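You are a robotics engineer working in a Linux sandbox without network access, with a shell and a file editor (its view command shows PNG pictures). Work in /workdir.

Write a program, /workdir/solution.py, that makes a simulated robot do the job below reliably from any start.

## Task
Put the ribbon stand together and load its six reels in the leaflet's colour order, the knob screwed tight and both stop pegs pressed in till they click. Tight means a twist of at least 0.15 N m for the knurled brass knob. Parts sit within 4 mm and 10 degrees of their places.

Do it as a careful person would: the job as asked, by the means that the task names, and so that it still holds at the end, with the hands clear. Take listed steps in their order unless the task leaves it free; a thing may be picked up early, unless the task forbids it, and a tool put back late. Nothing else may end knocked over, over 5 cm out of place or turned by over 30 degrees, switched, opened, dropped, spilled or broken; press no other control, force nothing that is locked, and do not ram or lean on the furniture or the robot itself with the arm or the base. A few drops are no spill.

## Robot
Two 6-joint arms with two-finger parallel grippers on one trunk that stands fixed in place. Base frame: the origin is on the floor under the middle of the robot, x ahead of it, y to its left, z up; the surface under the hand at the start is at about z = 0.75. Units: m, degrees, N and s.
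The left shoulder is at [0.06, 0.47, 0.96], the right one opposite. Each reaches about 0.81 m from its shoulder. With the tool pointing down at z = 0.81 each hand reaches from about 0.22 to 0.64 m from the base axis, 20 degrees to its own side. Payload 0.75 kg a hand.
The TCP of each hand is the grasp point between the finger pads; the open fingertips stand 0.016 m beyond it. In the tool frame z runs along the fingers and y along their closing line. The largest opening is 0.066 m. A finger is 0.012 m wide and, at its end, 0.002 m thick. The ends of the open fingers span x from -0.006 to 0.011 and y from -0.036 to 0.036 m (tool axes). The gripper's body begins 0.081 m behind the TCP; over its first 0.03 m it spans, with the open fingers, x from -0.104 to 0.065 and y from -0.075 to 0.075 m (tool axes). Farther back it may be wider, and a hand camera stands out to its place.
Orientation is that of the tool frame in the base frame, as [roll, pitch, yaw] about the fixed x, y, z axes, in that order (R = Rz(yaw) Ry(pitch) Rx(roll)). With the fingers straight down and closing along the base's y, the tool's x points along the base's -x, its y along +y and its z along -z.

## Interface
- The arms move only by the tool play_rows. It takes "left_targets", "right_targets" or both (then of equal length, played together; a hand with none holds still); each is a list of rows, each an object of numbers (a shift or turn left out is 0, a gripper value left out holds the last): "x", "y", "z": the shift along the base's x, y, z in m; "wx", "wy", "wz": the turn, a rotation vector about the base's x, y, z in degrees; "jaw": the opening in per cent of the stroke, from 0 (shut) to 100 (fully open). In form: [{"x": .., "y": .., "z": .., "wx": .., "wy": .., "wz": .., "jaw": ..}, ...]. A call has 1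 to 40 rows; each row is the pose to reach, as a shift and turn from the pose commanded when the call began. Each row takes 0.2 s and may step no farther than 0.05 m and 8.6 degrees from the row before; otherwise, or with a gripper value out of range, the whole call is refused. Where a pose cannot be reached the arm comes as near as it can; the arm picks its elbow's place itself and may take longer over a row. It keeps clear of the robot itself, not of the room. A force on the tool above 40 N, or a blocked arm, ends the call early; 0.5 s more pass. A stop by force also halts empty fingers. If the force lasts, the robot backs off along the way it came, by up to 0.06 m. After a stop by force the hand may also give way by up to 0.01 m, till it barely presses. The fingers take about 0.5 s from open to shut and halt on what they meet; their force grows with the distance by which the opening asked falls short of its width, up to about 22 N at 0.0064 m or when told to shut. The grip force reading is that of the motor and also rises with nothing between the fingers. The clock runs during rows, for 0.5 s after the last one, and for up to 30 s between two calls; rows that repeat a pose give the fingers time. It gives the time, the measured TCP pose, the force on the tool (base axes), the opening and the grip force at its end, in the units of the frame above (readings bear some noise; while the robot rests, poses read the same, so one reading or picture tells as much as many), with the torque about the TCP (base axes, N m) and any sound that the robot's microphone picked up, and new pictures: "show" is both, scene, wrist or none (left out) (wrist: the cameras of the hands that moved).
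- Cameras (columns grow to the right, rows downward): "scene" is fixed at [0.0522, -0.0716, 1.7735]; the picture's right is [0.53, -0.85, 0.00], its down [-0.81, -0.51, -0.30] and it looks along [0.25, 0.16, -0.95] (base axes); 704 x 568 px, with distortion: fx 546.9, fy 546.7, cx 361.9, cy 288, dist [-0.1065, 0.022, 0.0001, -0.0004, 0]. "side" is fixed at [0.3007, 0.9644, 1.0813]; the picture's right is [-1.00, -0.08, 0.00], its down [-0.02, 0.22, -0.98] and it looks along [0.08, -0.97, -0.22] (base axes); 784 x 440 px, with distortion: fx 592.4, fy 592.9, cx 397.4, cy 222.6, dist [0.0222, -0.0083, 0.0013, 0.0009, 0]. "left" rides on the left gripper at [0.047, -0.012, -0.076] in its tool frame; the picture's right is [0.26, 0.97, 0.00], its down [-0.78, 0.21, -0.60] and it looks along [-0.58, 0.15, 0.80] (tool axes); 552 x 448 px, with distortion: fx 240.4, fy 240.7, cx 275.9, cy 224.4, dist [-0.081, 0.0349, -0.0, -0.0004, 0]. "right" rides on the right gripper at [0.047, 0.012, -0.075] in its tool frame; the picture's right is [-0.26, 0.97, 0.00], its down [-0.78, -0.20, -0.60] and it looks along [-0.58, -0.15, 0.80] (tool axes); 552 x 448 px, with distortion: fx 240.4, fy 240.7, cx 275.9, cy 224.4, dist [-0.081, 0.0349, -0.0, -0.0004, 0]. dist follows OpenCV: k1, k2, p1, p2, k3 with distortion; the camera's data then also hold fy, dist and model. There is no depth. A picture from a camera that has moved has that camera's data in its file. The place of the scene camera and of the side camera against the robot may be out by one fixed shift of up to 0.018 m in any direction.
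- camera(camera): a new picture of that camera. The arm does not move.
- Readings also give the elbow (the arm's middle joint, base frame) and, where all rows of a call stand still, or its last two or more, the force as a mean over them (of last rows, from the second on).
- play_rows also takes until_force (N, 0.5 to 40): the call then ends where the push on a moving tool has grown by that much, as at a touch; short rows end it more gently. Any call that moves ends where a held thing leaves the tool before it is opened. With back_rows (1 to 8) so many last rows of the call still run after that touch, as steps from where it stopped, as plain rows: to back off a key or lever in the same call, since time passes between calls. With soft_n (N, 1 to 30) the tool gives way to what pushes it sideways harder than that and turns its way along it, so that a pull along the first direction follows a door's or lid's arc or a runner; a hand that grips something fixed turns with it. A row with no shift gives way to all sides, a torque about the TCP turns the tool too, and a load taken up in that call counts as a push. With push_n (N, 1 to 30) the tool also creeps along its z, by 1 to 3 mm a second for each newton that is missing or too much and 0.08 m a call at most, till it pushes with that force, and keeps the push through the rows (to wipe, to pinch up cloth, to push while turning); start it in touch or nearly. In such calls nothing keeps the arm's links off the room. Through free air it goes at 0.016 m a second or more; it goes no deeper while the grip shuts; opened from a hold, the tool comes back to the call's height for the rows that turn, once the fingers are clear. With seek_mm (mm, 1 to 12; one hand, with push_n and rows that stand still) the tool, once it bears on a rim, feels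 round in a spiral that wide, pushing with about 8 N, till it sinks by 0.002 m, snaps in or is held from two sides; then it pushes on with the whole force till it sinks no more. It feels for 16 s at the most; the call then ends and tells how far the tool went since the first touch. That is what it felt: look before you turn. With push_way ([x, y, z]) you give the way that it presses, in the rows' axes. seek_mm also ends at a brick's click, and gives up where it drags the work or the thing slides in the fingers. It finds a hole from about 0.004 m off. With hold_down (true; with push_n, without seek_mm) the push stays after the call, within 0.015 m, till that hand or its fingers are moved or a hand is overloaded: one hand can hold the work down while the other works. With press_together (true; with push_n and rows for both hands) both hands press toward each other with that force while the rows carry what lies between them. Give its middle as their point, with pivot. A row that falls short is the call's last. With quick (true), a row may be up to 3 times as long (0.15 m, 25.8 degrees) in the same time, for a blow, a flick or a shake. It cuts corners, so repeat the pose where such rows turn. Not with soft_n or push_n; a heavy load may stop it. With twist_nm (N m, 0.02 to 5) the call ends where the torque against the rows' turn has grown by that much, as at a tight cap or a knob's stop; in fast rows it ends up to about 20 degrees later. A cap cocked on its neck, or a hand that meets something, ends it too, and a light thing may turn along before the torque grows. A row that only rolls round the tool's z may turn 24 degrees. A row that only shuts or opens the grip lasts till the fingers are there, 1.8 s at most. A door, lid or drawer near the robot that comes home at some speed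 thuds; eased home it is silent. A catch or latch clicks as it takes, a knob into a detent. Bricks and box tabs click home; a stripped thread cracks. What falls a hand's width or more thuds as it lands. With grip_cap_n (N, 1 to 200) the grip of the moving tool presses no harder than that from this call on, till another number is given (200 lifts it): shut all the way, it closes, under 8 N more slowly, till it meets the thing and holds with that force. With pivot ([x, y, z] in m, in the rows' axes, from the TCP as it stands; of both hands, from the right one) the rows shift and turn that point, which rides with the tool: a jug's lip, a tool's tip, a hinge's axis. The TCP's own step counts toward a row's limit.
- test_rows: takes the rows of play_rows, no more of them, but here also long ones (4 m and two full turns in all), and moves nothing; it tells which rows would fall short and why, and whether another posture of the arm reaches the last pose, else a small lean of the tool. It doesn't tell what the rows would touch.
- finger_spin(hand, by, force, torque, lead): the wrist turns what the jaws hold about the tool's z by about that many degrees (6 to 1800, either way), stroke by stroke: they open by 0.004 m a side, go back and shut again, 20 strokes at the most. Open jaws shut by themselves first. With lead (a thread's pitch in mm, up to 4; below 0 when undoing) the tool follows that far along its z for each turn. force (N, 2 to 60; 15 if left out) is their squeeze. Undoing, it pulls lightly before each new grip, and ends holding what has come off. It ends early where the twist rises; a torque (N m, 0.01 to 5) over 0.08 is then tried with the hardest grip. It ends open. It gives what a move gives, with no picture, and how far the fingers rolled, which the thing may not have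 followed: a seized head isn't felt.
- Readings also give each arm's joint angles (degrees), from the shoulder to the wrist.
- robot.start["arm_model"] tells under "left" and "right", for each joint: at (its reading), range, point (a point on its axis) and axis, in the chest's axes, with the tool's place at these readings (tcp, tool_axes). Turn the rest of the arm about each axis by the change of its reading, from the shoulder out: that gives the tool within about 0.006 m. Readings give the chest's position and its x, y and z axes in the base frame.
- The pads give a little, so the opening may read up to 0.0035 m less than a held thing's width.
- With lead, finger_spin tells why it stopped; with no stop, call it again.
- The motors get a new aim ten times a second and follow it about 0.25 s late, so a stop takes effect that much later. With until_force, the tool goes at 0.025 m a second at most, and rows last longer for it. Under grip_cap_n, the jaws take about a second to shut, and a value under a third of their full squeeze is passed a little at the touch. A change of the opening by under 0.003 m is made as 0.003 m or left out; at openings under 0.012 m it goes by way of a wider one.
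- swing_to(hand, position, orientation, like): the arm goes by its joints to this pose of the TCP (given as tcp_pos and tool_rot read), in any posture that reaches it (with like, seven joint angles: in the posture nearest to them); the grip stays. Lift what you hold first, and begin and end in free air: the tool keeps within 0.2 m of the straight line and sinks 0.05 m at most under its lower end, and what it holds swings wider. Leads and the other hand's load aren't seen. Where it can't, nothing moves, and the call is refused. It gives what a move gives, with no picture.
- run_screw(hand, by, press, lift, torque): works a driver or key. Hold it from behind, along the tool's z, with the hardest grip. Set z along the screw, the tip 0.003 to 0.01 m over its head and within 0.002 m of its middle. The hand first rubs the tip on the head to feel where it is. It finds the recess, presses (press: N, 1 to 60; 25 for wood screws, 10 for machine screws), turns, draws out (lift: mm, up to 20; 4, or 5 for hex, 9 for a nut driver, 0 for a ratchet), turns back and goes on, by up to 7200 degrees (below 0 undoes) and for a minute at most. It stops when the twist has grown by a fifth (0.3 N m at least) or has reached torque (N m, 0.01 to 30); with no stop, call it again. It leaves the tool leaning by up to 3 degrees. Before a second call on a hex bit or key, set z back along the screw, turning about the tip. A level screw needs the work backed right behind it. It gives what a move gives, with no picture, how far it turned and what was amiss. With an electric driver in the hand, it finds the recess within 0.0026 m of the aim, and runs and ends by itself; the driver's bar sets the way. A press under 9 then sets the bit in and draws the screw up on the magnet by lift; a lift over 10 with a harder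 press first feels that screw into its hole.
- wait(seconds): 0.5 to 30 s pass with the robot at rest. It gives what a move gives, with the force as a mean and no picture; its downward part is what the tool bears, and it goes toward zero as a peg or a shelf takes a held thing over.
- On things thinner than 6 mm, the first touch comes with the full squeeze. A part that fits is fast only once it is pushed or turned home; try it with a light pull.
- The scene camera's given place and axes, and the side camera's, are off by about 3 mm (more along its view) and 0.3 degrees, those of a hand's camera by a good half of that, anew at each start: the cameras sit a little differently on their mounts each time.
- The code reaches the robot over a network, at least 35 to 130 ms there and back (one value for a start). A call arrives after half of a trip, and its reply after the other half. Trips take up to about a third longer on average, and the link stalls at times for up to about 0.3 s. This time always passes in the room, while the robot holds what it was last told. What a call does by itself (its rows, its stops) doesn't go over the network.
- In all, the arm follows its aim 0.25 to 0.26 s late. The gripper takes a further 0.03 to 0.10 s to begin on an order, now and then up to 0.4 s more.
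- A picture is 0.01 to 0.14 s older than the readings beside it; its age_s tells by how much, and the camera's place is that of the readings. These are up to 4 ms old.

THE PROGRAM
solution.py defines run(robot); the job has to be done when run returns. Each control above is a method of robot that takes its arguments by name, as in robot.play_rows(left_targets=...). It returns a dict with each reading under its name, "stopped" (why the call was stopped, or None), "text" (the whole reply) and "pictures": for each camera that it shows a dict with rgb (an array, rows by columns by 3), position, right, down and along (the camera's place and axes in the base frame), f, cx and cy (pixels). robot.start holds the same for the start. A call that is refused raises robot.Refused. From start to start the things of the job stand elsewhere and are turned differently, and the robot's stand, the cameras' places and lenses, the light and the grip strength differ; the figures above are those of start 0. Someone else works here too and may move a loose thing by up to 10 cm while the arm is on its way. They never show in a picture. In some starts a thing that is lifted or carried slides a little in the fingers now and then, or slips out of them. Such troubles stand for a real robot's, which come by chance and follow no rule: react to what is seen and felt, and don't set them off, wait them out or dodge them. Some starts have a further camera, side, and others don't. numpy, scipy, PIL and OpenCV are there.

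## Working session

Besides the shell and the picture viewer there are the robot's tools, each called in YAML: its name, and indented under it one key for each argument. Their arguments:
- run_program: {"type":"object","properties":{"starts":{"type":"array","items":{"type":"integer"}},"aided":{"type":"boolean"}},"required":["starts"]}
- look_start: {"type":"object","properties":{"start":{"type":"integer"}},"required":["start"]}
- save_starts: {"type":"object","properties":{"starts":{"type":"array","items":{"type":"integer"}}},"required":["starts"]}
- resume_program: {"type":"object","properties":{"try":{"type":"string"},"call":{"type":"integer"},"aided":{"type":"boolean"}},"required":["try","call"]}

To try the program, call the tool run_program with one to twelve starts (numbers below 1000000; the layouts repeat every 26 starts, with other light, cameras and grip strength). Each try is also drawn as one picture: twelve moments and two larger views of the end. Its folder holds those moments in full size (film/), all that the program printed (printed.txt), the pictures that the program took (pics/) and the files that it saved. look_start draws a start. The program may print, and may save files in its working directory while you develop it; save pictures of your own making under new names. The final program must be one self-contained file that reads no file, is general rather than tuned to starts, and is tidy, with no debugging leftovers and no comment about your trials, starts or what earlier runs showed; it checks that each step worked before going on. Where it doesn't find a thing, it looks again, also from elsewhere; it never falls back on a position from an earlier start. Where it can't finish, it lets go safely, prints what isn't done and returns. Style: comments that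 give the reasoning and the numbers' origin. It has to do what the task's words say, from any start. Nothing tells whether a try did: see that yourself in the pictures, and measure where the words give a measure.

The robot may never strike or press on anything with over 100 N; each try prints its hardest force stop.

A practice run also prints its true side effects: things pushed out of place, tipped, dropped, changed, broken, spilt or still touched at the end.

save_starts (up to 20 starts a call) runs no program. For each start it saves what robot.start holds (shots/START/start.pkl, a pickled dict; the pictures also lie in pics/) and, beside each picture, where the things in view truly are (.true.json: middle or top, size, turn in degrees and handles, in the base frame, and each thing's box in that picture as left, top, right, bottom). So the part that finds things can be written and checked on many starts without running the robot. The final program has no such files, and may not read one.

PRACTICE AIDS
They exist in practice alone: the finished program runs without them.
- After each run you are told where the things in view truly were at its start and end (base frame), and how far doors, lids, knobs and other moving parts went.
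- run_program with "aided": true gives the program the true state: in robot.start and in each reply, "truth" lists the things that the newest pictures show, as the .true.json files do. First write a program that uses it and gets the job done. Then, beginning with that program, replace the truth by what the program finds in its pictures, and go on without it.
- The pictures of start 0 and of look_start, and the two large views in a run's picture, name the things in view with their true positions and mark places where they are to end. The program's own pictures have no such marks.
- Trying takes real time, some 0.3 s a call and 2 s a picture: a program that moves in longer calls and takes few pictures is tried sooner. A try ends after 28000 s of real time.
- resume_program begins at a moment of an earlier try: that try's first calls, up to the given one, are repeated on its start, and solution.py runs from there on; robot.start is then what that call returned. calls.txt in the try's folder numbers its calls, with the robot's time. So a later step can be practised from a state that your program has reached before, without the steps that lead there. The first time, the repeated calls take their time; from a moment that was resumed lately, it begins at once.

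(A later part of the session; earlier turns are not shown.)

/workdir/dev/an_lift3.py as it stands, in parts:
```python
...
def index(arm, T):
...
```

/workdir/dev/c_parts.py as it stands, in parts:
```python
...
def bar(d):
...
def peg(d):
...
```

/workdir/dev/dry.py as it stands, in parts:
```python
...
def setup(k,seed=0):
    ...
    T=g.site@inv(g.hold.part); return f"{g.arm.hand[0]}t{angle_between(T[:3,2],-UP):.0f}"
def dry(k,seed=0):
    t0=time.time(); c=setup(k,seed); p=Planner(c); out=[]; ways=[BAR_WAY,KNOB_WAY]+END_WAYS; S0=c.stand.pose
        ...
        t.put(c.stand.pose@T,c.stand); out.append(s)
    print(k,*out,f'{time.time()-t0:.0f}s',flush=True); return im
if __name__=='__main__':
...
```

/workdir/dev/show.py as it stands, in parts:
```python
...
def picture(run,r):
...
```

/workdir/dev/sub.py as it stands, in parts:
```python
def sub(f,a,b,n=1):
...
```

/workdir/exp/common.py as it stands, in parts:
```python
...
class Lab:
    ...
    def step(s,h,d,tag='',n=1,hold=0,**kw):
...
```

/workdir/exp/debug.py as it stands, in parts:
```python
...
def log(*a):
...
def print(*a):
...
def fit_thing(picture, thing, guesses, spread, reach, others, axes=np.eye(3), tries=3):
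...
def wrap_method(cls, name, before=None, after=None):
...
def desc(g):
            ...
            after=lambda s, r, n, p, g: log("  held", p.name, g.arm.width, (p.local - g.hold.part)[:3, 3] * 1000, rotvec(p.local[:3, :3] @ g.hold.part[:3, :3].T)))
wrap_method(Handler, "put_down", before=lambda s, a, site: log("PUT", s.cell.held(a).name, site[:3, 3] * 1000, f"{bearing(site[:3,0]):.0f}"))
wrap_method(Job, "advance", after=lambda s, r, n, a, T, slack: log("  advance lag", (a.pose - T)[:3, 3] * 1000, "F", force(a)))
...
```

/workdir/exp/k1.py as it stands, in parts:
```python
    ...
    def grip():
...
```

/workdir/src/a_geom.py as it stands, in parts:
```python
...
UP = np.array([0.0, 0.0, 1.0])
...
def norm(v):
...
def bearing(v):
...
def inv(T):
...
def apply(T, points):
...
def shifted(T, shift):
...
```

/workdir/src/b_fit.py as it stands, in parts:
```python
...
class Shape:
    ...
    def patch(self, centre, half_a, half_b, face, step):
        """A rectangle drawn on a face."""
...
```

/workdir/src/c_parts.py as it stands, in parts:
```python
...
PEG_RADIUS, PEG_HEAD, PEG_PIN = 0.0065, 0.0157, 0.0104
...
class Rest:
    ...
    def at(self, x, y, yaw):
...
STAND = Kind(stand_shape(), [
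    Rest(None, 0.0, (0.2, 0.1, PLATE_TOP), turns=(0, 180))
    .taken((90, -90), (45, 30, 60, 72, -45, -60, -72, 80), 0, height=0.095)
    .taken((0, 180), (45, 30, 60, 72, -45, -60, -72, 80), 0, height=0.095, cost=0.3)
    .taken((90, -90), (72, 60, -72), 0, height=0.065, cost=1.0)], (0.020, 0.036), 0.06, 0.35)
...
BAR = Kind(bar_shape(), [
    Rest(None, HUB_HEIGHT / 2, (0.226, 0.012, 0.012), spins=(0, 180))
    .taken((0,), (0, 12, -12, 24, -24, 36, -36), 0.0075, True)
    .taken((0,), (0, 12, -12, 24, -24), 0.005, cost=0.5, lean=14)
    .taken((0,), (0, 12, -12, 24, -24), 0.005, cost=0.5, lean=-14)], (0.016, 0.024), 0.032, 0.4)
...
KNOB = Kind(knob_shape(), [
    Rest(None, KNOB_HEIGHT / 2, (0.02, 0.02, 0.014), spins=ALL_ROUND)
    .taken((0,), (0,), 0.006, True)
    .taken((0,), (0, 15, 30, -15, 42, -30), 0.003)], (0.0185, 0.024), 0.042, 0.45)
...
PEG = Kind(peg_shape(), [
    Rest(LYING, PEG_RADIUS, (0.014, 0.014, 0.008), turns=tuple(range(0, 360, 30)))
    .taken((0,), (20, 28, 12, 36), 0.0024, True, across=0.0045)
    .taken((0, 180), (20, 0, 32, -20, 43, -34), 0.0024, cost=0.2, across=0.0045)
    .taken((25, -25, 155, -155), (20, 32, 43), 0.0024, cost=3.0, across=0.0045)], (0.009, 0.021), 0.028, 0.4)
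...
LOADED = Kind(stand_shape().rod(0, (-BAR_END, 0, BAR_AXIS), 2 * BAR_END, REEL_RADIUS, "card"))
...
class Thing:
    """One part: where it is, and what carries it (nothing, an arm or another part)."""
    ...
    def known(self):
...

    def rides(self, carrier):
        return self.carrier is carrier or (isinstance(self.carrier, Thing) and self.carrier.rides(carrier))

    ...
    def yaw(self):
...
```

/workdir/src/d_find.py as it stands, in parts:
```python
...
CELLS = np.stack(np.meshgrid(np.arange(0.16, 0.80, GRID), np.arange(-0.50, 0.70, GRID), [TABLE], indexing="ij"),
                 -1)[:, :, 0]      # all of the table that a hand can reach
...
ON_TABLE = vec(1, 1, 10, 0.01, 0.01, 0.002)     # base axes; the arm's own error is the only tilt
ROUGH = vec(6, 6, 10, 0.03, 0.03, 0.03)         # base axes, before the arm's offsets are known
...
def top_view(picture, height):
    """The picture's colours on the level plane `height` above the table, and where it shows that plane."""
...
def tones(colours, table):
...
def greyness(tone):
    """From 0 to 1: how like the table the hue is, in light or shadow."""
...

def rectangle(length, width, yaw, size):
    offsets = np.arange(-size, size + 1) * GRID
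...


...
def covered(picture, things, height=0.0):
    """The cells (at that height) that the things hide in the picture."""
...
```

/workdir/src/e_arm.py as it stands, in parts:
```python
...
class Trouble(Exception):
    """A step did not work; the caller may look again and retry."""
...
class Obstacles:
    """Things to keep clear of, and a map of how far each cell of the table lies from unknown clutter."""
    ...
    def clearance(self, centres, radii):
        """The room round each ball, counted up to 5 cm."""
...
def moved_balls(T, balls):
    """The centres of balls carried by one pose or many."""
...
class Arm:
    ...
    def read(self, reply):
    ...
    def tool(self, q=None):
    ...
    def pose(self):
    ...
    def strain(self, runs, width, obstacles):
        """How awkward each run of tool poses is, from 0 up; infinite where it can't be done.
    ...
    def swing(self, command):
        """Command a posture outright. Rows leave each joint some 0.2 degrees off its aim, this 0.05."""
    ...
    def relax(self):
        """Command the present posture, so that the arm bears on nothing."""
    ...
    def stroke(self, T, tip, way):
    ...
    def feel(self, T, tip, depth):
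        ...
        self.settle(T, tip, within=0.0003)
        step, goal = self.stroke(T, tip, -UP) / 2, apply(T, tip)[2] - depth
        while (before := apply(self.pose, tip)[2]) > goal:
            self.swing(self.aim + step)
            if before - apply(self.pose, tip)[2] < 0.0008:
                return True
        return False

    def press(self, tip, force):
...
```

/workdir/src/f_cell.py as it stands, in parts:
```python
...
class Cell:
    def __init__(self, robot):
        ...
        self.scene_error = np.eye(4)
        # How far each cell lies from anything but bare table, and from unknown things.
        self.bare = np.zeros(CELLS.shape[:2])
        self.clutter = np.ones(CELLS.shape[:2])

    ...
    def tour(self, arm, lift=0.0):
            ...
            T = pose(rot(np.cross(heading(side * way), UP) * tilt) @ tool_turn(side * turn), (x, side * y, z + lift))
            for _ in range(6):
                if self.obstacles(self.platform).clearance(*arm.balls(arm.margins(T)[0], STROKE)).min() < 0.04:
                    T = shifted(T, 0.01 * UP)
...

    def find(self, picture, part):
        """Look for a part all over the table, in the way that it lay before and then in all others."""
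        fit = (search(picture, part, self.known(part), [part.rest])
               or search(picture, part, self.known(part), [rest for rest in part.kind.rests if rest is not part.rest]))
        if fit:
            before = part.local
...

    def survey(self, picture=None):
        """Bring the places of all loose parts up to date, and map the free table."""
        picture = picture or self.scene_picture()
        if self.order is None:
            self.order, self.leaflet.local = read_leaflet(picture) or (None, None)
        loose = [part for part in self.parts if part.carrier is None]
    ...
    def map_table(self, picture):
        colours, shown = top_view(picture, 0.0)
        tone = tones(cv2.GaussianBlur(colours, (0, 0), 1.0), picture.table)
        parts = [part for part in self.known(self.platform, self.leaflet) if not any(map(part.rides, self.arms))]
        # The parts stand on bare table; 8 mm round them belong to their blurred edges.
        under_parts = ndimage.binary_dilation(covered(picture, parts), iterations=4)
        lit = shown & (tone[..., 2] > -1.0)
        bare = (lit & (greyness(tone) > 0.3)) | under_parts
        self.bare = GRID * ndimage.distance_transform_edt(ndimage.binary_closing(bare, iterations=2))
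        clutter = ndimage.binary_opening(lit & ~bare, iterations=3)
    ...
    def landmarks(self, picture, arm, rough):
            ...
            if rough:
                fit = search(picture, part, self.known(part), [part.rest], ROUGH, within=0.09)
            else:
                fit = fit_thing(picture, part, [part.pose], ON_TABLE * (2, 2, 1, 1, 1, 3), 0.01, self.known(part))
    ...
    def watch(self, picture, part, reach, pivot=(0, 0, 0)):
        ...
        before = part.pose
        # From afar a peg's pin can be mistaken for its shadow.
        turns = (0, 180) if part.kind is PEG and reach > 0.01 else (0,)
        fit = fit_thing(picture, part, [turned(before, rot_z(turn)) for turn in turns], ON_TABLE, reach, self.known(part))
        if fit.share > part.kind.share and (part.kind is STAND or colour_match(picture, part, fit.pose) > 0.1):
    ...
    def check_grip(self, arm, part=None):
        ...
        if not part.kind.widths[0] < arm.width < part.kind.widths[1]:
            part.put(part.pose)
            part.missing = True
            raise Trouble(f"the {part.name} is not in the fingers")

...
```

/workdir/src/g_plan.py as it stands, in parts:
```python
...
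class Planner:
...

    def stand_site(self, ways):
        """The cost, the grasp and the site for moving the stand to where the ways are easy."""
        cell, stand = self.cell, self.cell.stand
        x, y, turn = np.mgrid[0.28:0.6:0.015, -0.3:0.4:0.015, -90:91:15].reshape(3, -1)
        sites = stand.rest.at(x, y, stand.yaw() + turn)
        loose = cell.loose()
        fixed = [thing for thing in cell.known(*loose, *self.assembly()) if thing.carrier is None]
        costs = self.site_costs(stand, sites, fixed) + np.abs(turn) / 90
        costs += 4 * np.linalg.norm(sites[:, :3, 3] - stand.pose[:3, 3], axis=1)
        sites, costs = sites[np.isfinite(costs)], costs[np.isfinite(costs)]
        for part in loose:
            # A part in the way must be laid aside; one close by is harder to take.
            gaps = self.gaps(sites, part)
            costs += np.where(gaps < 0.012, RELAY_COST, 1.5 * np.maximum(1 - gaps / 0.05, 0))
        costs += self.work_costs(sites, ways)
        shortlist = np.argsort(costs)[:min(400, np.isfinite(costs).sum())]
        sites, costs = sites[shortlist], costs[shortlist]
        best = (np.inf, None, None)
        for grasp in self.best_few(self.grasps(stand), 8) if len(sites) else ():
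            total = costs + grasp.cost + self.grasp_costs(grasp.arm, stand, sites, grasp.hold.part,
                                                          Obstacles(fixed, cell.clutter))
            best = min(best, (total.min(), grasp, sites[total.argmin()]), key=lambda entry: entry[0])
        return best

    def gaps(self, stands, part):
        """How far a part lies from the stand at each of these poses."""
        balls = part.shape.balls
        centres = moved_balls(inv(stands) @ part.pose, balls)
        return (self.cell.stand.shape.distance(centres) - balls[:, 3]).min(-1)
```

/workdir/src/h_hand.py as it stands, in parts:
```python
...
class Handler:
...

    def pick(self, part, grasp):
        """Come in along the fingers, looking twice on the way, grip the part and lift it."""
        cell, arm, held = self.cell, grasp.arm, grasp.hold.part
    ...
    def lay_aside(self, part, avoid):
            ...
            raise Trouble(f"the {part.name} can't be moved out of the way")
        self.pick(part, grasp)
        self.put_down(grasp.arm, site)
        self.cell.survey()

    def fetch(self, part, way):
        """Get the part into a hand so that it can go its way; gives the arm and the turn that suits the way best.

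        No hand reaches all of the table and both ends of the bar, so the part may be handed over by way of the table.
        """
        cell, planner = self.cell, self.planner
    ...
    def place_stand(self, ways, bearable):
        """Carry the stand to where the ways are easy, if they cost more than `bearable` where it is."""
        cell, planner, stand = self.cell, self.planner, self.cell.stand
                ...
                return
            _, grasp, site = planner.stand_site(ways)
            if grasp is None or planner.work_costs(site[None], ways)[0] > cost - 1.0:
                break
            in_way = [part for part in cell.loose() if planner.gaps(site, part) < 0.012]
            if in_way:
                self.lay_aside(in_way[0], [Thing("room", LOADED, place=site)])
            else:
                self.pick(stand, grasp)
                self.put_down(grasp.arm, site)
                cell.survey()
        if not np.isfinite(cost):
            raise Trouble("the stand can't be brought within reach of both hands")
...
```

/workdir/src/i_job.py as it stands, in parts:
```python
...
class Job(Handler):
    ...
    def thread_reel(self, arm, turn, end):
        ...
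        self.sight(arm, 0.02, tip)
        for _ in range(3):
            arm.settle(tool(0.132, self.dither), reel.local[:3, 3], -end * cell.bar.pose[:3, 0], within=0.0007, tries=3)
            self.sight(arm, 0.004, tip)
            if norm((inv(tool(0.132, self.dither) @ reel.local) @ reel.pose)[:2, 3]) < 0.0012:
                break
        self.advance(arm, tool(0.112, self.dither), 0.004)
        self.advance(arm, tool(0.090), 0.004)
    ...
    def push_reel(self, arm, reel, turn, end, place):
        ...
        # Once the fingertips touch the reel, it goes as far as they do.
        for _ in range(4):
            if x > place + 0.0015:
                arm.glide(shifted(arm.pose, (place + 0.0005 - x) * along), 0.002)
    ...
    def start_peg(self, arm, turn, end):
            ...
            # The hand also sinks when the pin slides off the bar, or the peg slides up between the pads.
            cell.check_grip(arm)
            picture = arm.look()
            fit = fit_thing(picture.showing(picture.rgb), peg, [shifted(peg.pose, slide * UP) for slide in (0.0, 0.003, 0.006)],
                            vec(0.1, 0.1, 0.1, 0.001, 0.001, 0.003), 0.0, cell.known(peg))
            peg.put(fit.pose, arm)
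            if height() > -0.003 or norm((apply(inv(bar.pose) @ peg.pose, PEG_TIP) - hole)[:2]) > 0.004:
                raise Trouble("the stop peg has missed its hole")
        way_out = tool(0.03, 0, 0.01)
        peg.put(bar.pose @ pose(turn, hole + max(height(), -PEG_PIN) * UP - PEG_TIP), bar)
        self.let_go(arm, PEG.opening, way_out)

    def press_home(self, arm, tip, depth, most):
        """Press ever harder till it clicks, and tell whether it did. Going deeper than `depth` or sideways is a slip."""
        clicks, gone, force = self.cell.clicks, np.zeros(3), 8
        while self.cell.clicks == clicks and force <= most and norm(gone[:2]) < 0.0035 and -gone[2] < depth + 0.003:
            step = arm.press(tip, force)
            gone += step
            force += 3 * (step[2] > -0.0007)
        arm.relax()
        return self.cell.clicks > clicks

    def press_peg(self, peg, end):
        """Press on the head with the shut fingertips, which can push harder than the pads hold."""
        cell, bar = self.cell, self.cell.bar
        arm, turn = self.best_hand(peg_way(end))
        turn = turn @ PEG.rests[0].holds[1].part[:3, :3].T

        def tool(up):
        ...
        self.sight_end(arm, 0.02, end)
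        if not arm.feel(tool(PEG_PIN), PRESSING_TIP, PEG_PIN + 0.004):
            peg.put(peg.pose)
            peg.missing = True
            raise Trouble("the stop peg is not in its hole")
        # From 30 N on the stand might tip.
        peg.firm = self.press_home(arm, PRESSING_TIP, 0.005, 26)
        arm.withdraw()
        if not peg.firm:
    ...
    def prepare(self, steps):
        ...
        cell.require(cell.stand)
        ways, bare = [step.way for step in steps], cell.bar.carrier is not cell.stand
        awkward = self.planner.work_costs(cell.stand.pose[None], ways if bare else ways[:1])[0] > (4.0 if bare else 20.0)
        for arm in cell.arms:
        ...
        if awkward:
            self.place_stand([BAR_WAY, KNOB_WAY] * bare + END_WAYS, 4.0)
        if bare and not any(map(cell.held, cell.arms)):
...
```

```bash
cd /workdir; sed -n 125,152p src/d_find.py; awk '$1>=676 && $1<=681' runs/038_start2/log.txt | cut -c1-150 | head; awk '$1>=222 && $1<=270' runs/038_start10/log.txt | grep -E "fit watch|find|!!!" | cut -c1-150;  awk '$1>=520 && $1<=560' runs/038_start10/log.txt | grep -E "fit watch|find|!!!" | cut -c1-150; awk '$1>=369 && $1<=380' runs/038_start5/log.txt | grep -E "fit watch|find|!!!" | cut -c1-150; awk '$1>=785 && $1<=830' runs/035_start26/log.txt | grep -E "fit watch|find|!!!|PICK" | cut -c1-150
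```

```text
    like = likeness(tones(picture.sample(picture.soft, pixels), picture.table), thing.colour)
    return float(like[shown].mean()) if shown.any() else 0.0


def search(picture, thing, others, rests, spread=ON_TABLE, within=None):
    """The best fit of a part anywhere on the table clear of the others, or `within` m of its place; or None."""
    best = None
    for rest in rests:
        length, width, height = rest.blob
        colours, shown = top_view(picture, height)
        tone = tones(colours, picture.table)
        if within:
            allowed = shown & (np.linalg.norm((CELLS - thing.pose[:3, 3])[..., :2], axis=-1) < within)
        else:
            allowed = shown & ~covered(picture, [other for other in others if not other.rides(thing)], height)
        like = likeness(tone, thing.colour) * shown
        for x, y, yaw, score in blobs(like, greyness(tone), length, width, allowed, 3):
            fit = fit_thing(picture, thing, rest.at(x, y, yaw + np.array(rest.turns)), spread, 0.012, others, tries=2)
            fit.rest, fit.merit = rest, fit.share * math.sqrt(score)
            if fit.share > thing.kind.share and (best is None or fit.merit > best.merit):
                best = fit
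    return best


# The leaflet is an A3 sheet on a desk that slopes at 60 degrees; its origin is the middle of its lower
# edge, 6 mm above the table. Its view from above is drawn to 0.635 of full size, the label toward the reader.
LEAFLET_SLOPE, PANEL, PANEL_SCALE = 59.5, vec(0.0998, 0.045, 0.0), 0.635
PANEL_HEIGHT = 0.006 + PANEL[1] * math.sin(math.radians(LEAFLET_SLOPE))
 676  919.6   felt False [104.7  -0.3  10.2] F [-11.3  -5.9   2.1] TRUE [-103.8   -0.7  131. ] y-34 t0 [64.  41.7 31. ] y63 t90 bar [ -0.2  -1.  123. 
 676  919.6 !!! second stop peg: the stop peg is not in its hole
 678  922.1   jaw (0.012,) 0.012
 679  923.9 === STEP second stop peg cpu 70
 680  928.8   travel right 1 miss [-1.5  0.5  0. ] q [-20.1 -15.2 100.2   0.1  85.1  -0.1]
 681  928.8     find stop peg True [ 594.3 -469.2  756.8] 0 pic 681
 681  928.8 survey ['stop peg off 515']
 681  928.8 PICK stop peg right tilt 20 cost 5.1 at [ 594.3 -469.2  756.8] final True
 222  406.6     fit watch stop peg pic 222 share 0.95 n 32 off [ 1.2 -1.7 -1.4] [ -0.    0.2 -15.4]
 228  411.9     fit watch stop peg pic 228 share 0.01 n 0 off [-0.1 -0.5  0. ] [-0.  -0.  -0.2]
 228  411.9 !!! first stop peg: the stop peg is not where it was
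 233  420.8     find stop peg True [ 247.  -143.4  756.4] 0 pic 233
 235  428.4     fit watch stop peg pic 235 share 0.87 n 31 off [ 0.9 -2.  -0.3] [   0.3    0.4 -179.8]
 235  428.4 !!! first stop peg: the stop peg is not where it was
 242  443.2     fit watch stop peg pic 242 share 0.90 n 32 off [-0.4 -0.1 -0. ] [ 0.4 -0.3  1.6]
 248  448.4     fit watch stop peg pic 248 share 0.75 n 34 off [0.6 0.6 1.2] [-0.   0.  -2.2]
 267  481.6     fit watch stop peg pic 267 share 0.87 n 31 off [-0.   0.5 -1.7] [   0.1   -0.1 -179.9]
 267  481.6 !!! first stop peg: the stop peg is not where it was
 525  751.3     fit watch stop peg pic 525 share 0.49 n 18 off [-0.8 -4.7 -0.2] [  0.    0.  169.2]
 525  751.3 !!! second stop peg: the stop peg is not where it was
 533  767.9     fit watch stop peg pic 533 share 0.54 n 20 off [ 1.1  0.  -0.7] [-0.1  0.1  2. ]
 537  771.4     fit watch stop peg pic 537 share 0.55 n 25 off [0.3 0.3 0.4] [-0.1  0.1  4.3]
 557  806.5     fit watch stop peg pic 557 share 0.93 n 33 off [-2.1  1.2 -1. ] [  0.3  -0.1 -40.6]
 557  806.5 !!! second stop peg: the stop peg is not where it was
 371  527.7     fit watch stop peg pic 371 share 1.00 n 35 off [ 1.7 -0.3 -1.3] [-0.1  0.1  4. ]
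 375  531.1     fit watch stop peg pic 375 share 0.00 n 0 off [-0. -0. -0.] [0. 0. 0.]
 375  531.1 !!! second stop peg: the stop peg is not where it was
 380  540.0     find stop peg True [220.9 -58.7 756.5] 0 pic 380
 785 1168.3     fit watch stop peg pic 785 share 0.99 n 34 off [-1.7  2.  -0.4] [ 0.  -0.2  3.9]
 789 1171.9     fit watch stop peg pic 789 share 0.00 n 0 off [-0.  0.  0.] [ 0. -0.  0.]
 789 1171.9 !!! first stop peg: the stop peg is not where it was
 796 1187.5     find stop peg True [ 523.7 -219.1  756.5] 0 pic 796
 796 1187.5 PICK stop peg right tilt 12 cost 0.8 at [ 523.7 -219.1  756.5] final True
 798 1193.7     fit watch stop peg pic 798 share 0.44 n 15 off [ 0.1 -1.7  0. ] [-0.   0.  13.4]
 804 1199.2     fit watch stop peg pic 804 share 0.36 n 16 off [ 0.2 -1.   0. ] [-0.  -0.   0.5]
 804 1199.2 !!! first stop peg: the stop peg is not where it was
 809 1208.0     find stop peg True [ 523.6 -219.1  756.5] 0 pic 809
 809 1208.0 PICK stop peg right tilt 12 cost 1.4 at [ 523.6 -219.1  756.5] final True
 811 1214.4     fit watch stop peg pic 811 share 0.40 n 14 off [ 0.6 -1.6  0.1] [-0.   0.  10.1]
 819 1222.0     fit watch stop peg pic 819 share 0.36 n 16 off [-4.6 -2.1  0.1] [-0.  -0.   1.4]
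 819 1222.0 !!! first stop peg: the stop peg is not where it was
 824 1230.4     find stop peg True [ 523.6 -219.   756.5] 0 pic 824
 824 1230.4 PICK stop peg right tilt 12 cost 2.2 at [ 523.6 -219.   756.5] final True
 826 1236.7     fit watch stop peg pic 826 share 0.42 n 15 off [ 0.1 -1.8  0.1] [-0.   0.  11.6]
```

```bash
cd /workdir/dev; python3 show.py 6 4 auto 035_26:796,798,804,819 038_10:525,533,537,557
```

```text
Traceback (most recent call last):
  File "/workdir/dev/show.py", line 34, in <module>
    for no in nos.split(','): ims.append(draw(run,int(no),zoom,box,F)); tags.append(f'{run[9:]}:{no}')
                                         ~~~~^^^^^^^^^^^^^^^^^^^^^^^^
  File "/workdir/dev/show.py", line 17, in draw
    rs=[r for r in (F or fits(run)) if r['no']==no]; P=picture(run,rs[0])
                                                                   ~~^^^
IndexError: list index out of range
```

View /workdir/v/a.png

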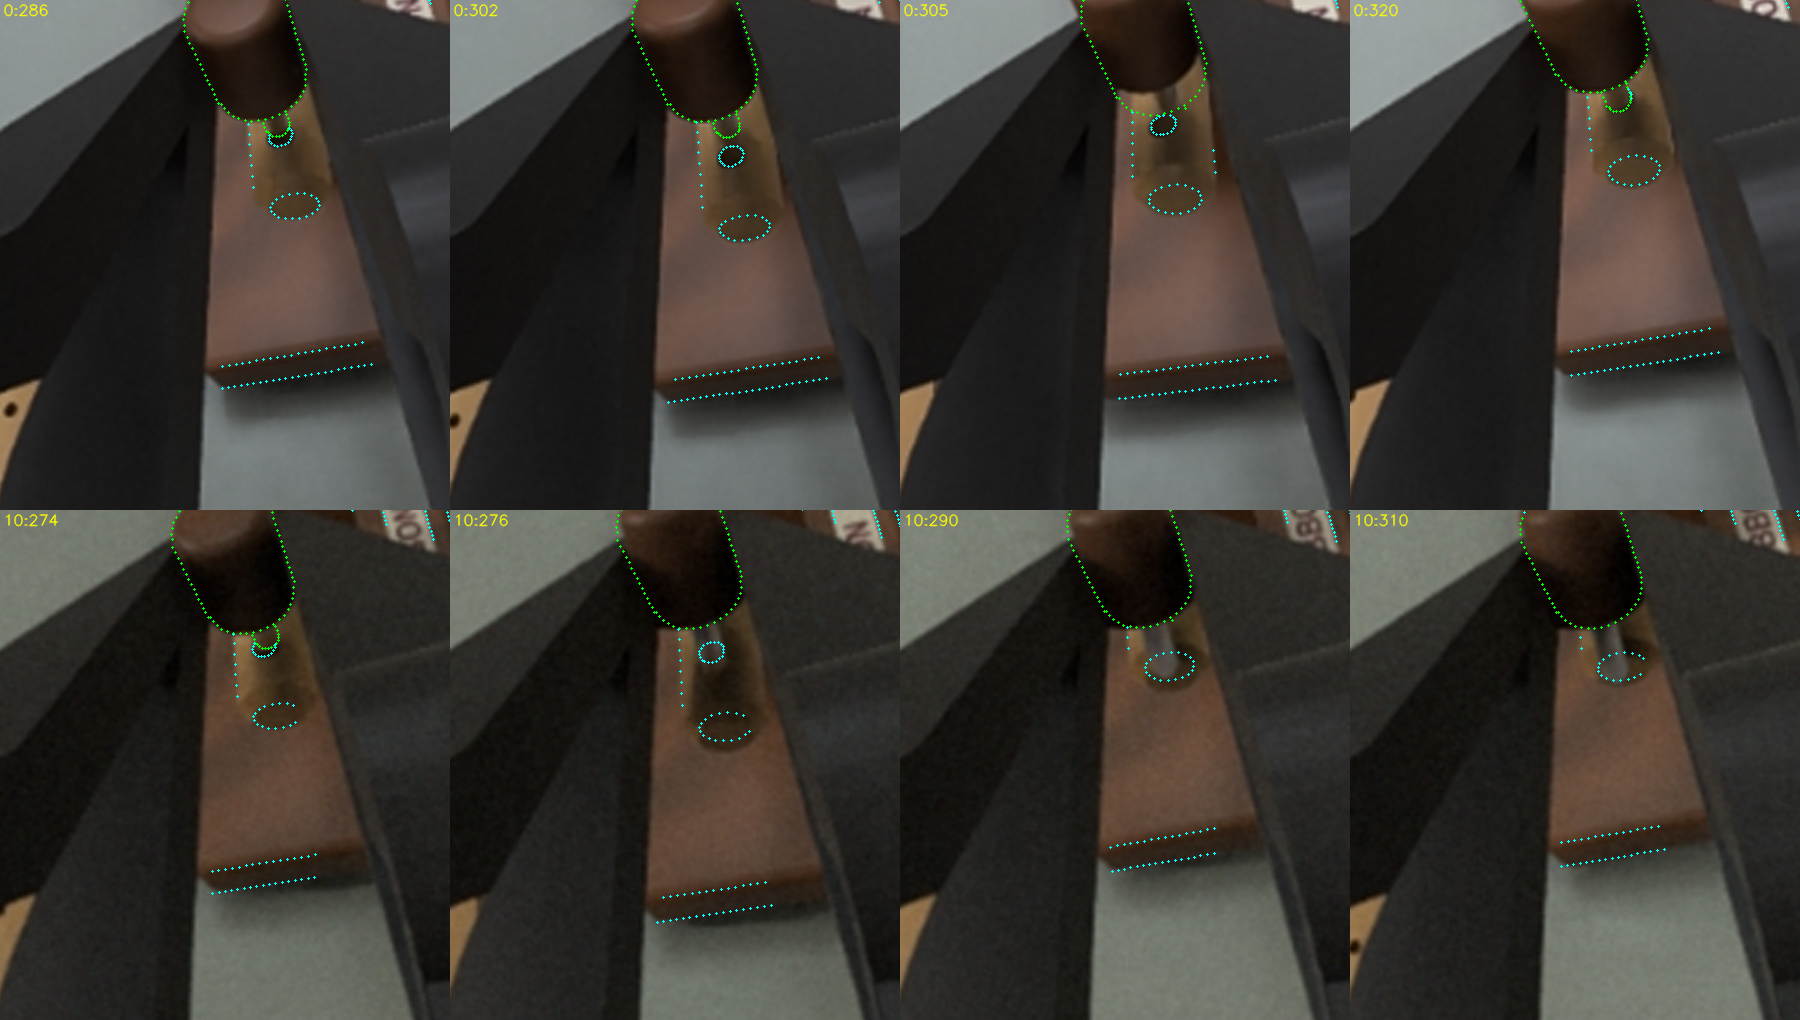

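```bash
cd /workdir/dev; python3 show.py 5 4 auto 035_26:798,804,819 038_10:525,533,537,557
```

```text
(no output)
```

View /workdir/v/a.png

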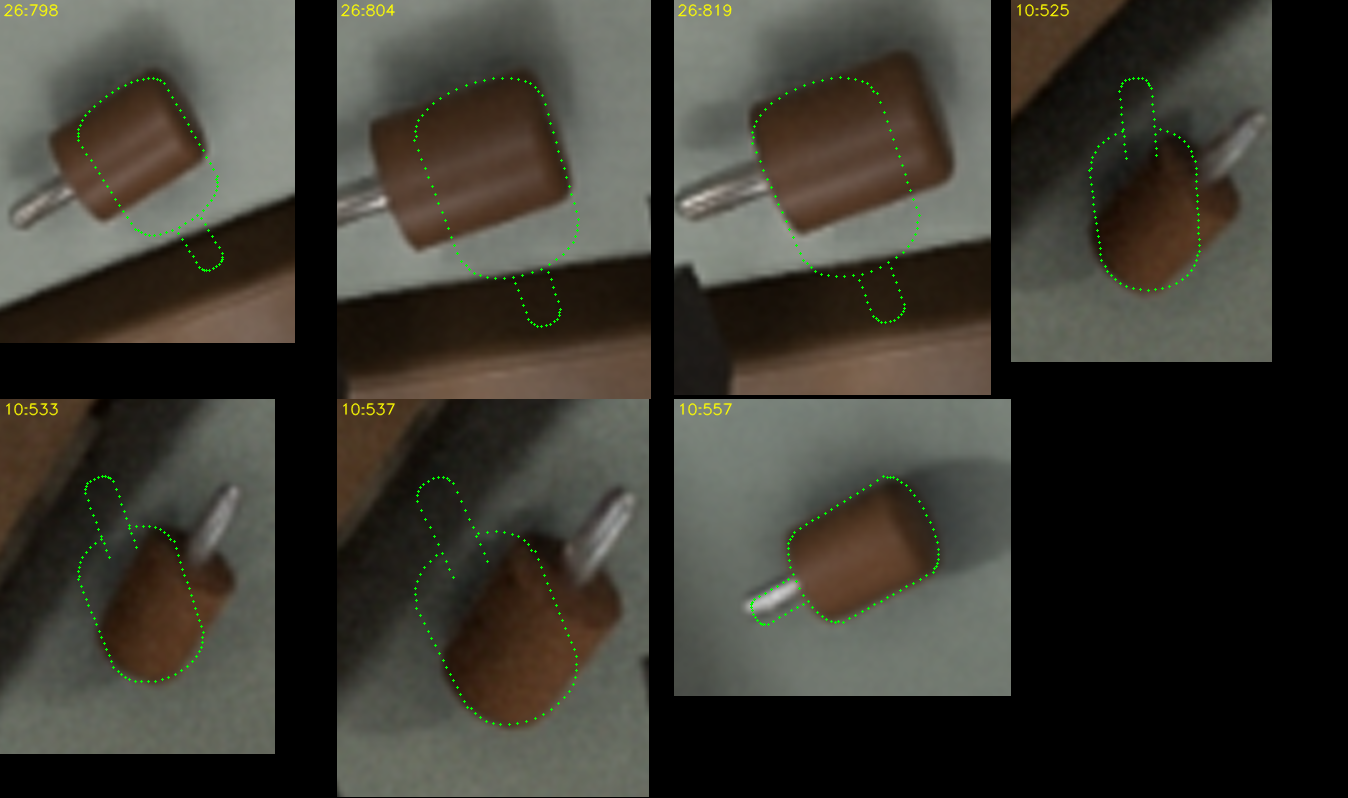

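```bash
cd /workdir
python3 - <<'EOF'
import sys; sys.path.insert(0, "dev")
from sub import sub
# --- search region
f = "src/d_find.py"
sub(f, '''def search(picture, thing, others, rests, spread=ON_TABLE, within=None):
    """The best fit of a part anywhere on the table clear of the others, or `within` m of its place; or None."""''',
'''def search(picture, thing, others, rests, region, rough=False):
    """The best fit of a part in a region of the cells, clear of the others unless the camera's place is `rough`; or None."""''')
sub(f, '''        if within:
            allowed = shown & (np.linalg.norm((CELLS - thing.pose[:3, 3])[..., :2], axis=-1) < within)
        else:
            allowed = shown & ~covered(picture, [other for other in others if not other.rides(thing)], height)
''', '''        allowed = shown & region & ~covered(picture, [other for other in others if not (rough or other.rides(thing))], height)
''')
sub(f, "fit = fit_thing(picture, thing, rest.at(x, y, yaw + np.array(rest.turns)), spread, 0.012, others, tries=2)",
 "fit = fit_thing(picture, thing, rest.at(x, y, yaw + np.array(rest.turns)), ROUGH if rough else ON_TABLE,\n                            0.012, others, tries=2)")
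sub(f, '''def rectangle(length''', '''def bare_cells(picture):
    """The cells that are lit, and those of them that have the table's hue."""
    colours, shown = top_view(picture, 0.0)
    tone = tones(cv2.GaussianBlur(colours, (0, 0), 1.0), picture.table)
    lit = shown & (tone[..., 2] > -1.0)
    return lit, lit & (greyness(tone) > 0.3)


def table_top(picture):
    """The job's own table, as the hull of the largest bare patch. The next table bears other people's things."""
    patches, _ = ndimage.label(ndimage.binary_opening(bare_cells(picture)[1], iterations=3))
    cells = np.argwhere(patches == 1 + np.bincount(patches.ravel())[1:].argmax())
    return cv2.fillConvexPoly(np.zeros(patches.shape, np.uint8), cv2.convexHull(cells[:, ::-1].astype(np.int32)), 1) > 0


def rectangle(length''')
f = "src/f_cell.py"
sub(f, '''        # How far each cell lies from anything but bare table, and from unknown things.
''', '''        # The cells of the table, and how far each lies from anything but bare table and from unknown things.
        self.top = np.ones(CELLS.shape[:2], bool)
''')
sub(f, '''        fit = (search(picture, part, self.known(part), [part.rest])
               or search(picture, part, self.known(part), [rest for rest in part.kind.rests if rest is not part.rest]))
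''', '''        fit = (search(picture, part, self.known(part), [part.rest], self.top)
               or search(picture, part, self.known(part), [rest for rest in part.kind.rests if rest is not part.rest], self.top))
''')
sub(f, '''        picture = picture or self.scene_picture()
''', '''        picture = picture or self.scene_picture()
        self.top = table_top(picture)
''')
sub(f, '''        colours, shown = top_view(picture, 0.0)
        tone = tones(cv2.GaussianBlur(colours, (0, 0), 1.0), picture.table)
        parts =''', '''        lit, bare = bare_cells(picture)
        parts =''')
sub(f, '''        under_parts = ndimage.binary_dilation(covered(picture, parts), iterations=4)
        lit = shown & (tone[..., 2] > -1.0)
        bare = (lit & (greyness(tone) > 0.3)) | under_parts
''', '''        bare = (bare & self.top) | ndimage.binary_dilation(covered(picture, parts), iterations=4)
''')
sub(f, '''                fit = search(picture, part, self.known(part), [part.rest], ROUGH, within=0.09)
''', '''                near = np.linalg.norm((CELLS - part.pose[:3, 3])[..., :2], axis=-1) < 0.09
                fit = search(picture, part, self.known(part), [part.rest], near, rough=True)
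''')
sub(f, '''        # From afar a peg's pin can be mistaken for its shadow.
        turns = (0, 180) if part.kind is PEG and reach > 0.01 else (0,)
''', '''        # From afar a peg is a few pixels, and shadows mislead about which way it points.
        turns = part.rest.turns if part.kind is PEG and reach > 0.01 else (0,)
''')
# --- feel
f = "src/e_arm.py"
sub(f, '''        step, goal = self.stroke(T, tip, -UP) / 2, apply(T, tip)[2] - depth
        while (before := apply(self.pose, tip)[2]) > goal:
            self.swing(self.aim + step)
            if before - apply(self.pose, tip)[2] < 0.0008:
                return True
        return False
''', '''        step, heights = self.stroke(T, tip, -UP) / 2, [apply(self.pose, tip)[2]]
        while heights[-1] > apply(T, tip)[2] - depth:
            self.swing(self.aim + step)
            heights.append(apply(self.pose, tip)[2])
            # A joint may stick for one step in free air, but not for two; these press with about 3 N.
            if len(heights) > 2 and heights[-3] - heights[-1] < 0.0014:
                return True
        return False
''')
f = "src/i_job.py"
sub(f, '''            for _ in range(3):
                if height() > -0.004 and arm.press(tip(), 6)[2] > -0.0003:
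                    break
            if height() < -0.004:
                break
''', '''            # The hole is snug: 6 N take the pin 2 to 5 mm in, and on the bar's top they take it nowhere.
            for force in (6, 6, 9, 9):
                if arm.press(tip(), force)[2] > -0.0005 and height() > -0.0015:
                    break
            if height() < -0.003:
                break
''')
sub(f, '''            if height() > -0.003 or norm(''', '''            if height() > -0.004 or norm(''')
sub(f, '''        if not arm.feel(tool(PEG_PIN), PRESSING_TIP, PEG_PIN + 0.004):
            peg.put(peg.pose)
            peg.missing = True
            raise Trouble("the stop peg is not in its hole")
        # From 30 N on the stand might tip.
        peg.firm = self.press_home(arm, PRESSING_TIP, 0.005, 26)
''', '''        if not arm.feel(tool(PEG_PIN), PRESSING_TIP, PEG_PIN + 0.004):
            peg.lose()
            raise Trouble("the stop peg is not in its hole")
        # From 30 N on the stand might tip.
        peg.firm = self.press_home(arm, PRESSING_TIP, apply(inv(tool(0.0)) @ arm.pose, PRESSING_TIP)[0] + 0.002, 26)
''')
s = open(f).read()
s = s.replace("apply(inv(tool(0.0)) @ arm.pose, PRESSING_TIP)[0] + 0.002, 26)", "arm.pose[2, 3] - tool(-0.002)[2, 3], 26)")
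open(f, "w").write(s)
sub(f, '''        ways, bare = [step.way for step in steps], cell.bar.carrier is not cell.stand
''', '''        ways, bare = [step.way for step in steps], cell.bar.carrier is not cell.stand
''')
sub(f, '''            self.place_stand([BAR_WAY, KNOB_WAY] * bare + END_WAYS, 4.0)''',
       '''            self.place_stand([way for way in ways if way.kind in (BAR, KNOB)] + END_WAYS, 4.0)''')
sub("src/c_parts.py", '''    def rides(self, carrier):''', '''    def lose(self):
        self.carrier, self.local, self.missing, self.firm = None, self.pose, True, False

    def rides(self, carrier):''')
sub("src/f_cell.py", '''            part.put(part.pose)
            part.missing = True
            raise''', '''            if part.carrier is arm:
                part.lose()
            raise''')

# --- sliding the stand
f = "src/g_plan.py"
s = open(f).read()
a, b = s.index("    def stand_site("), s.index("    def gaps(")
s = s[:a] + '''    def stand_site(self, ways):
        """The grasp and the run of poses for sliding the stand to where the ways are easy."""
        cell, stand = self.cell, self.cell.stand
        x, y, turn = np.mgrid[0.28:0.6:0.015, -0.3:0.4:0.015, -105:106:15].reshape(3, -1, 1)
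        (x0, y0), share = stand.pose[:2, 3], np.linspace(0, 1, 11)
        runs = stand.rest.at(x0 + share * (x - x0), y0 + share * (y - y0), stand.yaw() + share * turn)
        costs = (np.abs(turn) / 90 + 4 * np.hypot(x - x0, y - y0))[:, 0]

        def add(more):
            able = np.isfinite(costs + more)
            return runs[able], (costs + more)[able]

        loose = cell.loose()
        fixed = [thing for thing in cell.known(*loose, *self.assembly()) if thing.carrier is None]
        runs, costs = add(np.where(np.hypot(x - x0, y - y0)[:, 0] < 0.3, 0.0, np.inf))
        runs, costs = add(self.site_costs(stand, runs[:, -1], fixed))
        runs, costs = add(self.work_costs(runs[:, -1], ways))
        for thing in fixed:
            runs, costs = add(np.where(self.in_way(runs, thing), np.inf, 0.0))
        for part in loose:
            # A part in the way must be laid aside; one close by is harder to take.
            runs, costs = add(np.where(self.in_way(runs, part), RELAY_COST if self.grasps(part) else np.inf,
                                       1.5 * np.maximum(1 - self.gaps(runs[:, -1], part) / 0.05, 0)))
        shortlist = np.argsort(costs)[:200]
        runs, costs, obstacles = runs[shortlist], costs[shortlist], Obstacles(fixed, cell.clutter)
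        best = (np.inf, None, None)
        for grasp in self.best_few(self.grasps(stand), 8) if len(runs) else ():
            total = costs + grasp.cost + self.grasp_costs(grasp.arm, stand, runs[:, -1], grasp.hold.part, obstacles)
            total += grasp.arm.strain(runs[:, ::2] @ inv(grasp.hold.part), 0.03, obstacles) / 2
            best = min(best, (total.min(), grasp, runs[total.argmin()]), key=lambda entry: entry[0])
        return best[1:]

    def in_way(self, runs, thing):
        """Whether the stand comes within 12 mm of a thing on each run, or nearer than it is already."""
        if thing.kind.rests[0] is None:
            balls = self.cell.stand.shape.balls
            gaps = Obstacles([thing], None).clearance(moved_balls(runs, balls), balls[:, 3]).min(-1)
        else:
            gaps = self.gaps(runs, thing)
        return gaps.min(-1) < np.minimum(0.012, gaps[..., 0] - 0.001)

''' + s[b:]
open(f, "w").write(s)

f = "src/h_hand.py"
sub(f, '''    def pick(self, part, grasp):
        """Come in along the fingers, looking twice on the way, grip the part and lift it."""''', '''    def grip(self, part, grasp):
        """Come in along the fingers, looking twice on the way, and grip the part."""''')
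sub(f, '''        cell.check_grip(arm)
        arm.way_out = shifted(arm.pose, LIFT * UP)
        arm.withdraw()
        cell.measure_hold(arm, arm.look())
        self.planner.failures[part, arm, id(grasp.hold)] -= 1
''', '''        cell.check_grip(arm)
        self.planner.failures[part, arm, id(grasp.hold)] -= 1

    def pick(self, part, grasp):
        arm = grasp.arm
        self.grip(part, grasp)
        arm.way_out = shifted(arm.pose, LIFT * UP)
        arm.withdraw()
        self.cell.measure_hold(arm, arm.look())

    def slide_stand(self, grasp, site):
        """At long reach the shoulder can't lift the stand, so it slides. Aiming 12 mm high takes off most of its weight."""
        arm, stand = grasp.arm, self.cell.stand
        self.grip(stand, grasp)
        start, lie = arm.pose, stand.rest.at(*stand.pose[:2, 3], stand.yaw())
        end = site @ inv(lie) @ start
        try:
            postures = arm.line(shifted(start, 0.012 * UP), shifted(end, 0.012 * UP), 0.008)
            if postures is None:
                raise Trouble(f"the {arm.hand} arm can't slide the stand that way")
            arm.follow(postures)
            arm.glide(end)
        finally:
            arm.relax()
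            stand.put(stand.rest.at(*stand.pose[:2, 3], stand.yaw()))
            self.let_go(arm, STAND.opening, arm.pose @ pose(None, (0, 0, -STANDOFF)))
''')
sub(f, '''                self.pick(part, grasp)
                if site is not None:''', '''                try:
                    self.pick(part, grasp)
                except Moved:
                    if part.missing:
                        raise
                    # The hand has seen how it lies now.
                    grasp.arm.withdraw()
                    continue
                if site is not None:''')
sub(f, "        for _ in range(4):\n            if part.carrier is None:", "        for _ in range(6):\n            if part.carrier is None:")
sub(f, '''"""Carry the stand to where''', '''"""Slide the stand to where''')
sub(f, '''            _, grasp, site = planner.stand_site(ways)
            if grasp is None or planner.work_costs(site[None], ways)[0] > cost - 1.0:
                break
            in_way = [part for part in cell.loose() if planner.gaps(site, part) < 0.012]
            if in_way:
                self.lay_aside(in_way[0], [Thing("room", LOADED, place=site)])
            else:
                self.pick(stand, grasp)
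                self.put_down(grasp.arm, site)
                cell.survey()
''', '''            grasp, run = planner.stand_site(ways)
            if grasp is None or planner.work_costs(run[-1:], ways)[0] > cost - 1.0:
                break
            in_way = [part for part in cell.loose() if planner.in_way(run, part)]
            if in_way:
                self.lay_aside(in_way[0], [Thing("room", LOADED, place=T) for T in run[2::2]])
            else:
                self.slide_stand(grasp, run[-1])
                cell.survey()
''')
sub("exp/debug.py", '''wrap_method(Handler, "put_down"''', '''wrap_method(Handler, "slide_stand", before=lambda s, g, site: log("SLIDE", desc(g), "to", site[:3, 3] * 1000, f"{bearing(site[:3,0]):.0f} from {s.cell.stand.yaw():.0f}"),
            after=lambda s, r, n, g, site: log("  slid", s.cell.stand.pose[:3, 3] * 1000, f"{s.cell.stand.yaw():.0f}"))
wrap_method(Handler, "put_down"''')
EOF
cat > dev/dry_slide.py <<'EOF'
src = open("dry.py").read(); exec(src[:src.index("def dry(")])
ims = []; ks = list(eval(sys.argv[1])); seed = int(sys.argv[2]) if len(sys.argv) > 2 else 0
for k in ks:
    t0 = time.time(); c = setup(k, seed); p = Planner(c); ways = [BAR_WAY, KNOB_WAY] + END_WAYS; S0 = c.stand.pose
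    now = p.work_costs(S0[None], ways)[0]
    if now <= 4: continue
    g, run = p.stand_site(ways)
    if g is None: print(k, "NONE", (S0[:2, 3] * 1000).round(), round(c.stand.yaw())); continue
    print(k, (S0[:2, 3] * 1000).round(), round(c.stand.yaw()), "->", (run[-1][:2, 3] * 1000).round(), round(float(bearing(run[-1][:3, 0]))), desc(g), f"w{p.work_costs(run[-1:], ways)[0]:.1f} blk {p.gaps(run, c.block).min()*1000:.0f}", [t.name[:6] for t in c.loose() if p.in_way(run, t)], f"{time.time()-t0:.0f}s", flush=True)
EOF
cd dev; (python3 dry_slide.py "range(0,13)" > /tmp/a.txt 2>&1 &  python3 dry_slide.py "range(13,26)" > /tmp/b.txt 2>&1; wait); cat /tmp/a.txt /tmp/b.txt
```

```text
0 [495. 116.] 77 -> [490. 150.] 77 lt30 w1.7 blk 55 [] 3s
1 NONE [582. -17.] -179
2 [568.  32.] -88 -> [475. 120.] -88 lt45 w1.6 blk 17 ['knob', 'stop p'] 8s
4 [445.   6.] -86 -> [415. 120.] -86 lt30 w0.8 blk 23 ['yellow'] 6s
6 [596.  60.] 106 -> [520. 195.] 76 lt45 w5.5 blk 17 ['blue r', 'stop p'] 3s
7 [474.  39.] -70 -> [415.  60.] -70 rt45 w1.4 blk 32 [] 4s
9 [461.   4.] -85 -> [430.  75.] -85 lt45 w1.2 blk 27 [] 5s
10 [528. 184.] 87 -> [490. 165.] 87 lt30 w2.1 blk 21 [] 6s
11 [497.  -4.] 89 -> [505. 150.] 89 lt45 w3.8 blk 81 ['purple'] 1s
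12 [544. -16.] 114 -> [490. 150.] 84 lt45 w1.5 blk 37 ['purple', 'blue r'] 3s
14 [413.  27.] -88 -> [415.  60.] -88 lt30 w1.3 blk 49 [] 3s
15 [448. -20.] -98 -> [445. -75.] -98 rt30 w1.9 blk 21 ['stop p'] 6s
16 [499.  46.] 82 -> [490. 120.] 82 lt30 w3.1 blk 64 [] 3s
17 [516.  -2.] -99 -> [430. -60.] -99 lt45 w2.0 blk 23 ['green ', 'cross '] 2s
18 [534. -28.] -4 -> [385. 210.] 86 lt45 w1.3 blk 25 ['purple', 'blue r'] 3s
19 [552.  92.] -90 -> [490. 120.] -90 lt30 w3.1 blk 25 ['cross '] 1s
20 [526. 354.] -96 -> [460. 330.] -111 lt45 w2.5 blk 184 [] 3s
21 [485.  83.] -89 -> [490. 135.] -89 lt30 w2.3 blk 20 [] 7s
22 [496. -20.] -70 -> [ 460. -105.] -85 rt30 w1.3 blk 40 [] 4s
24 [498. 205.] 81 -> [430. 300.] 66 lt45 w2.3 blk 88 [] 7s
25 [506.   4.] 70 -> [445.  90.] 85 lt30 w1.2 blk 22 [] 2s
```

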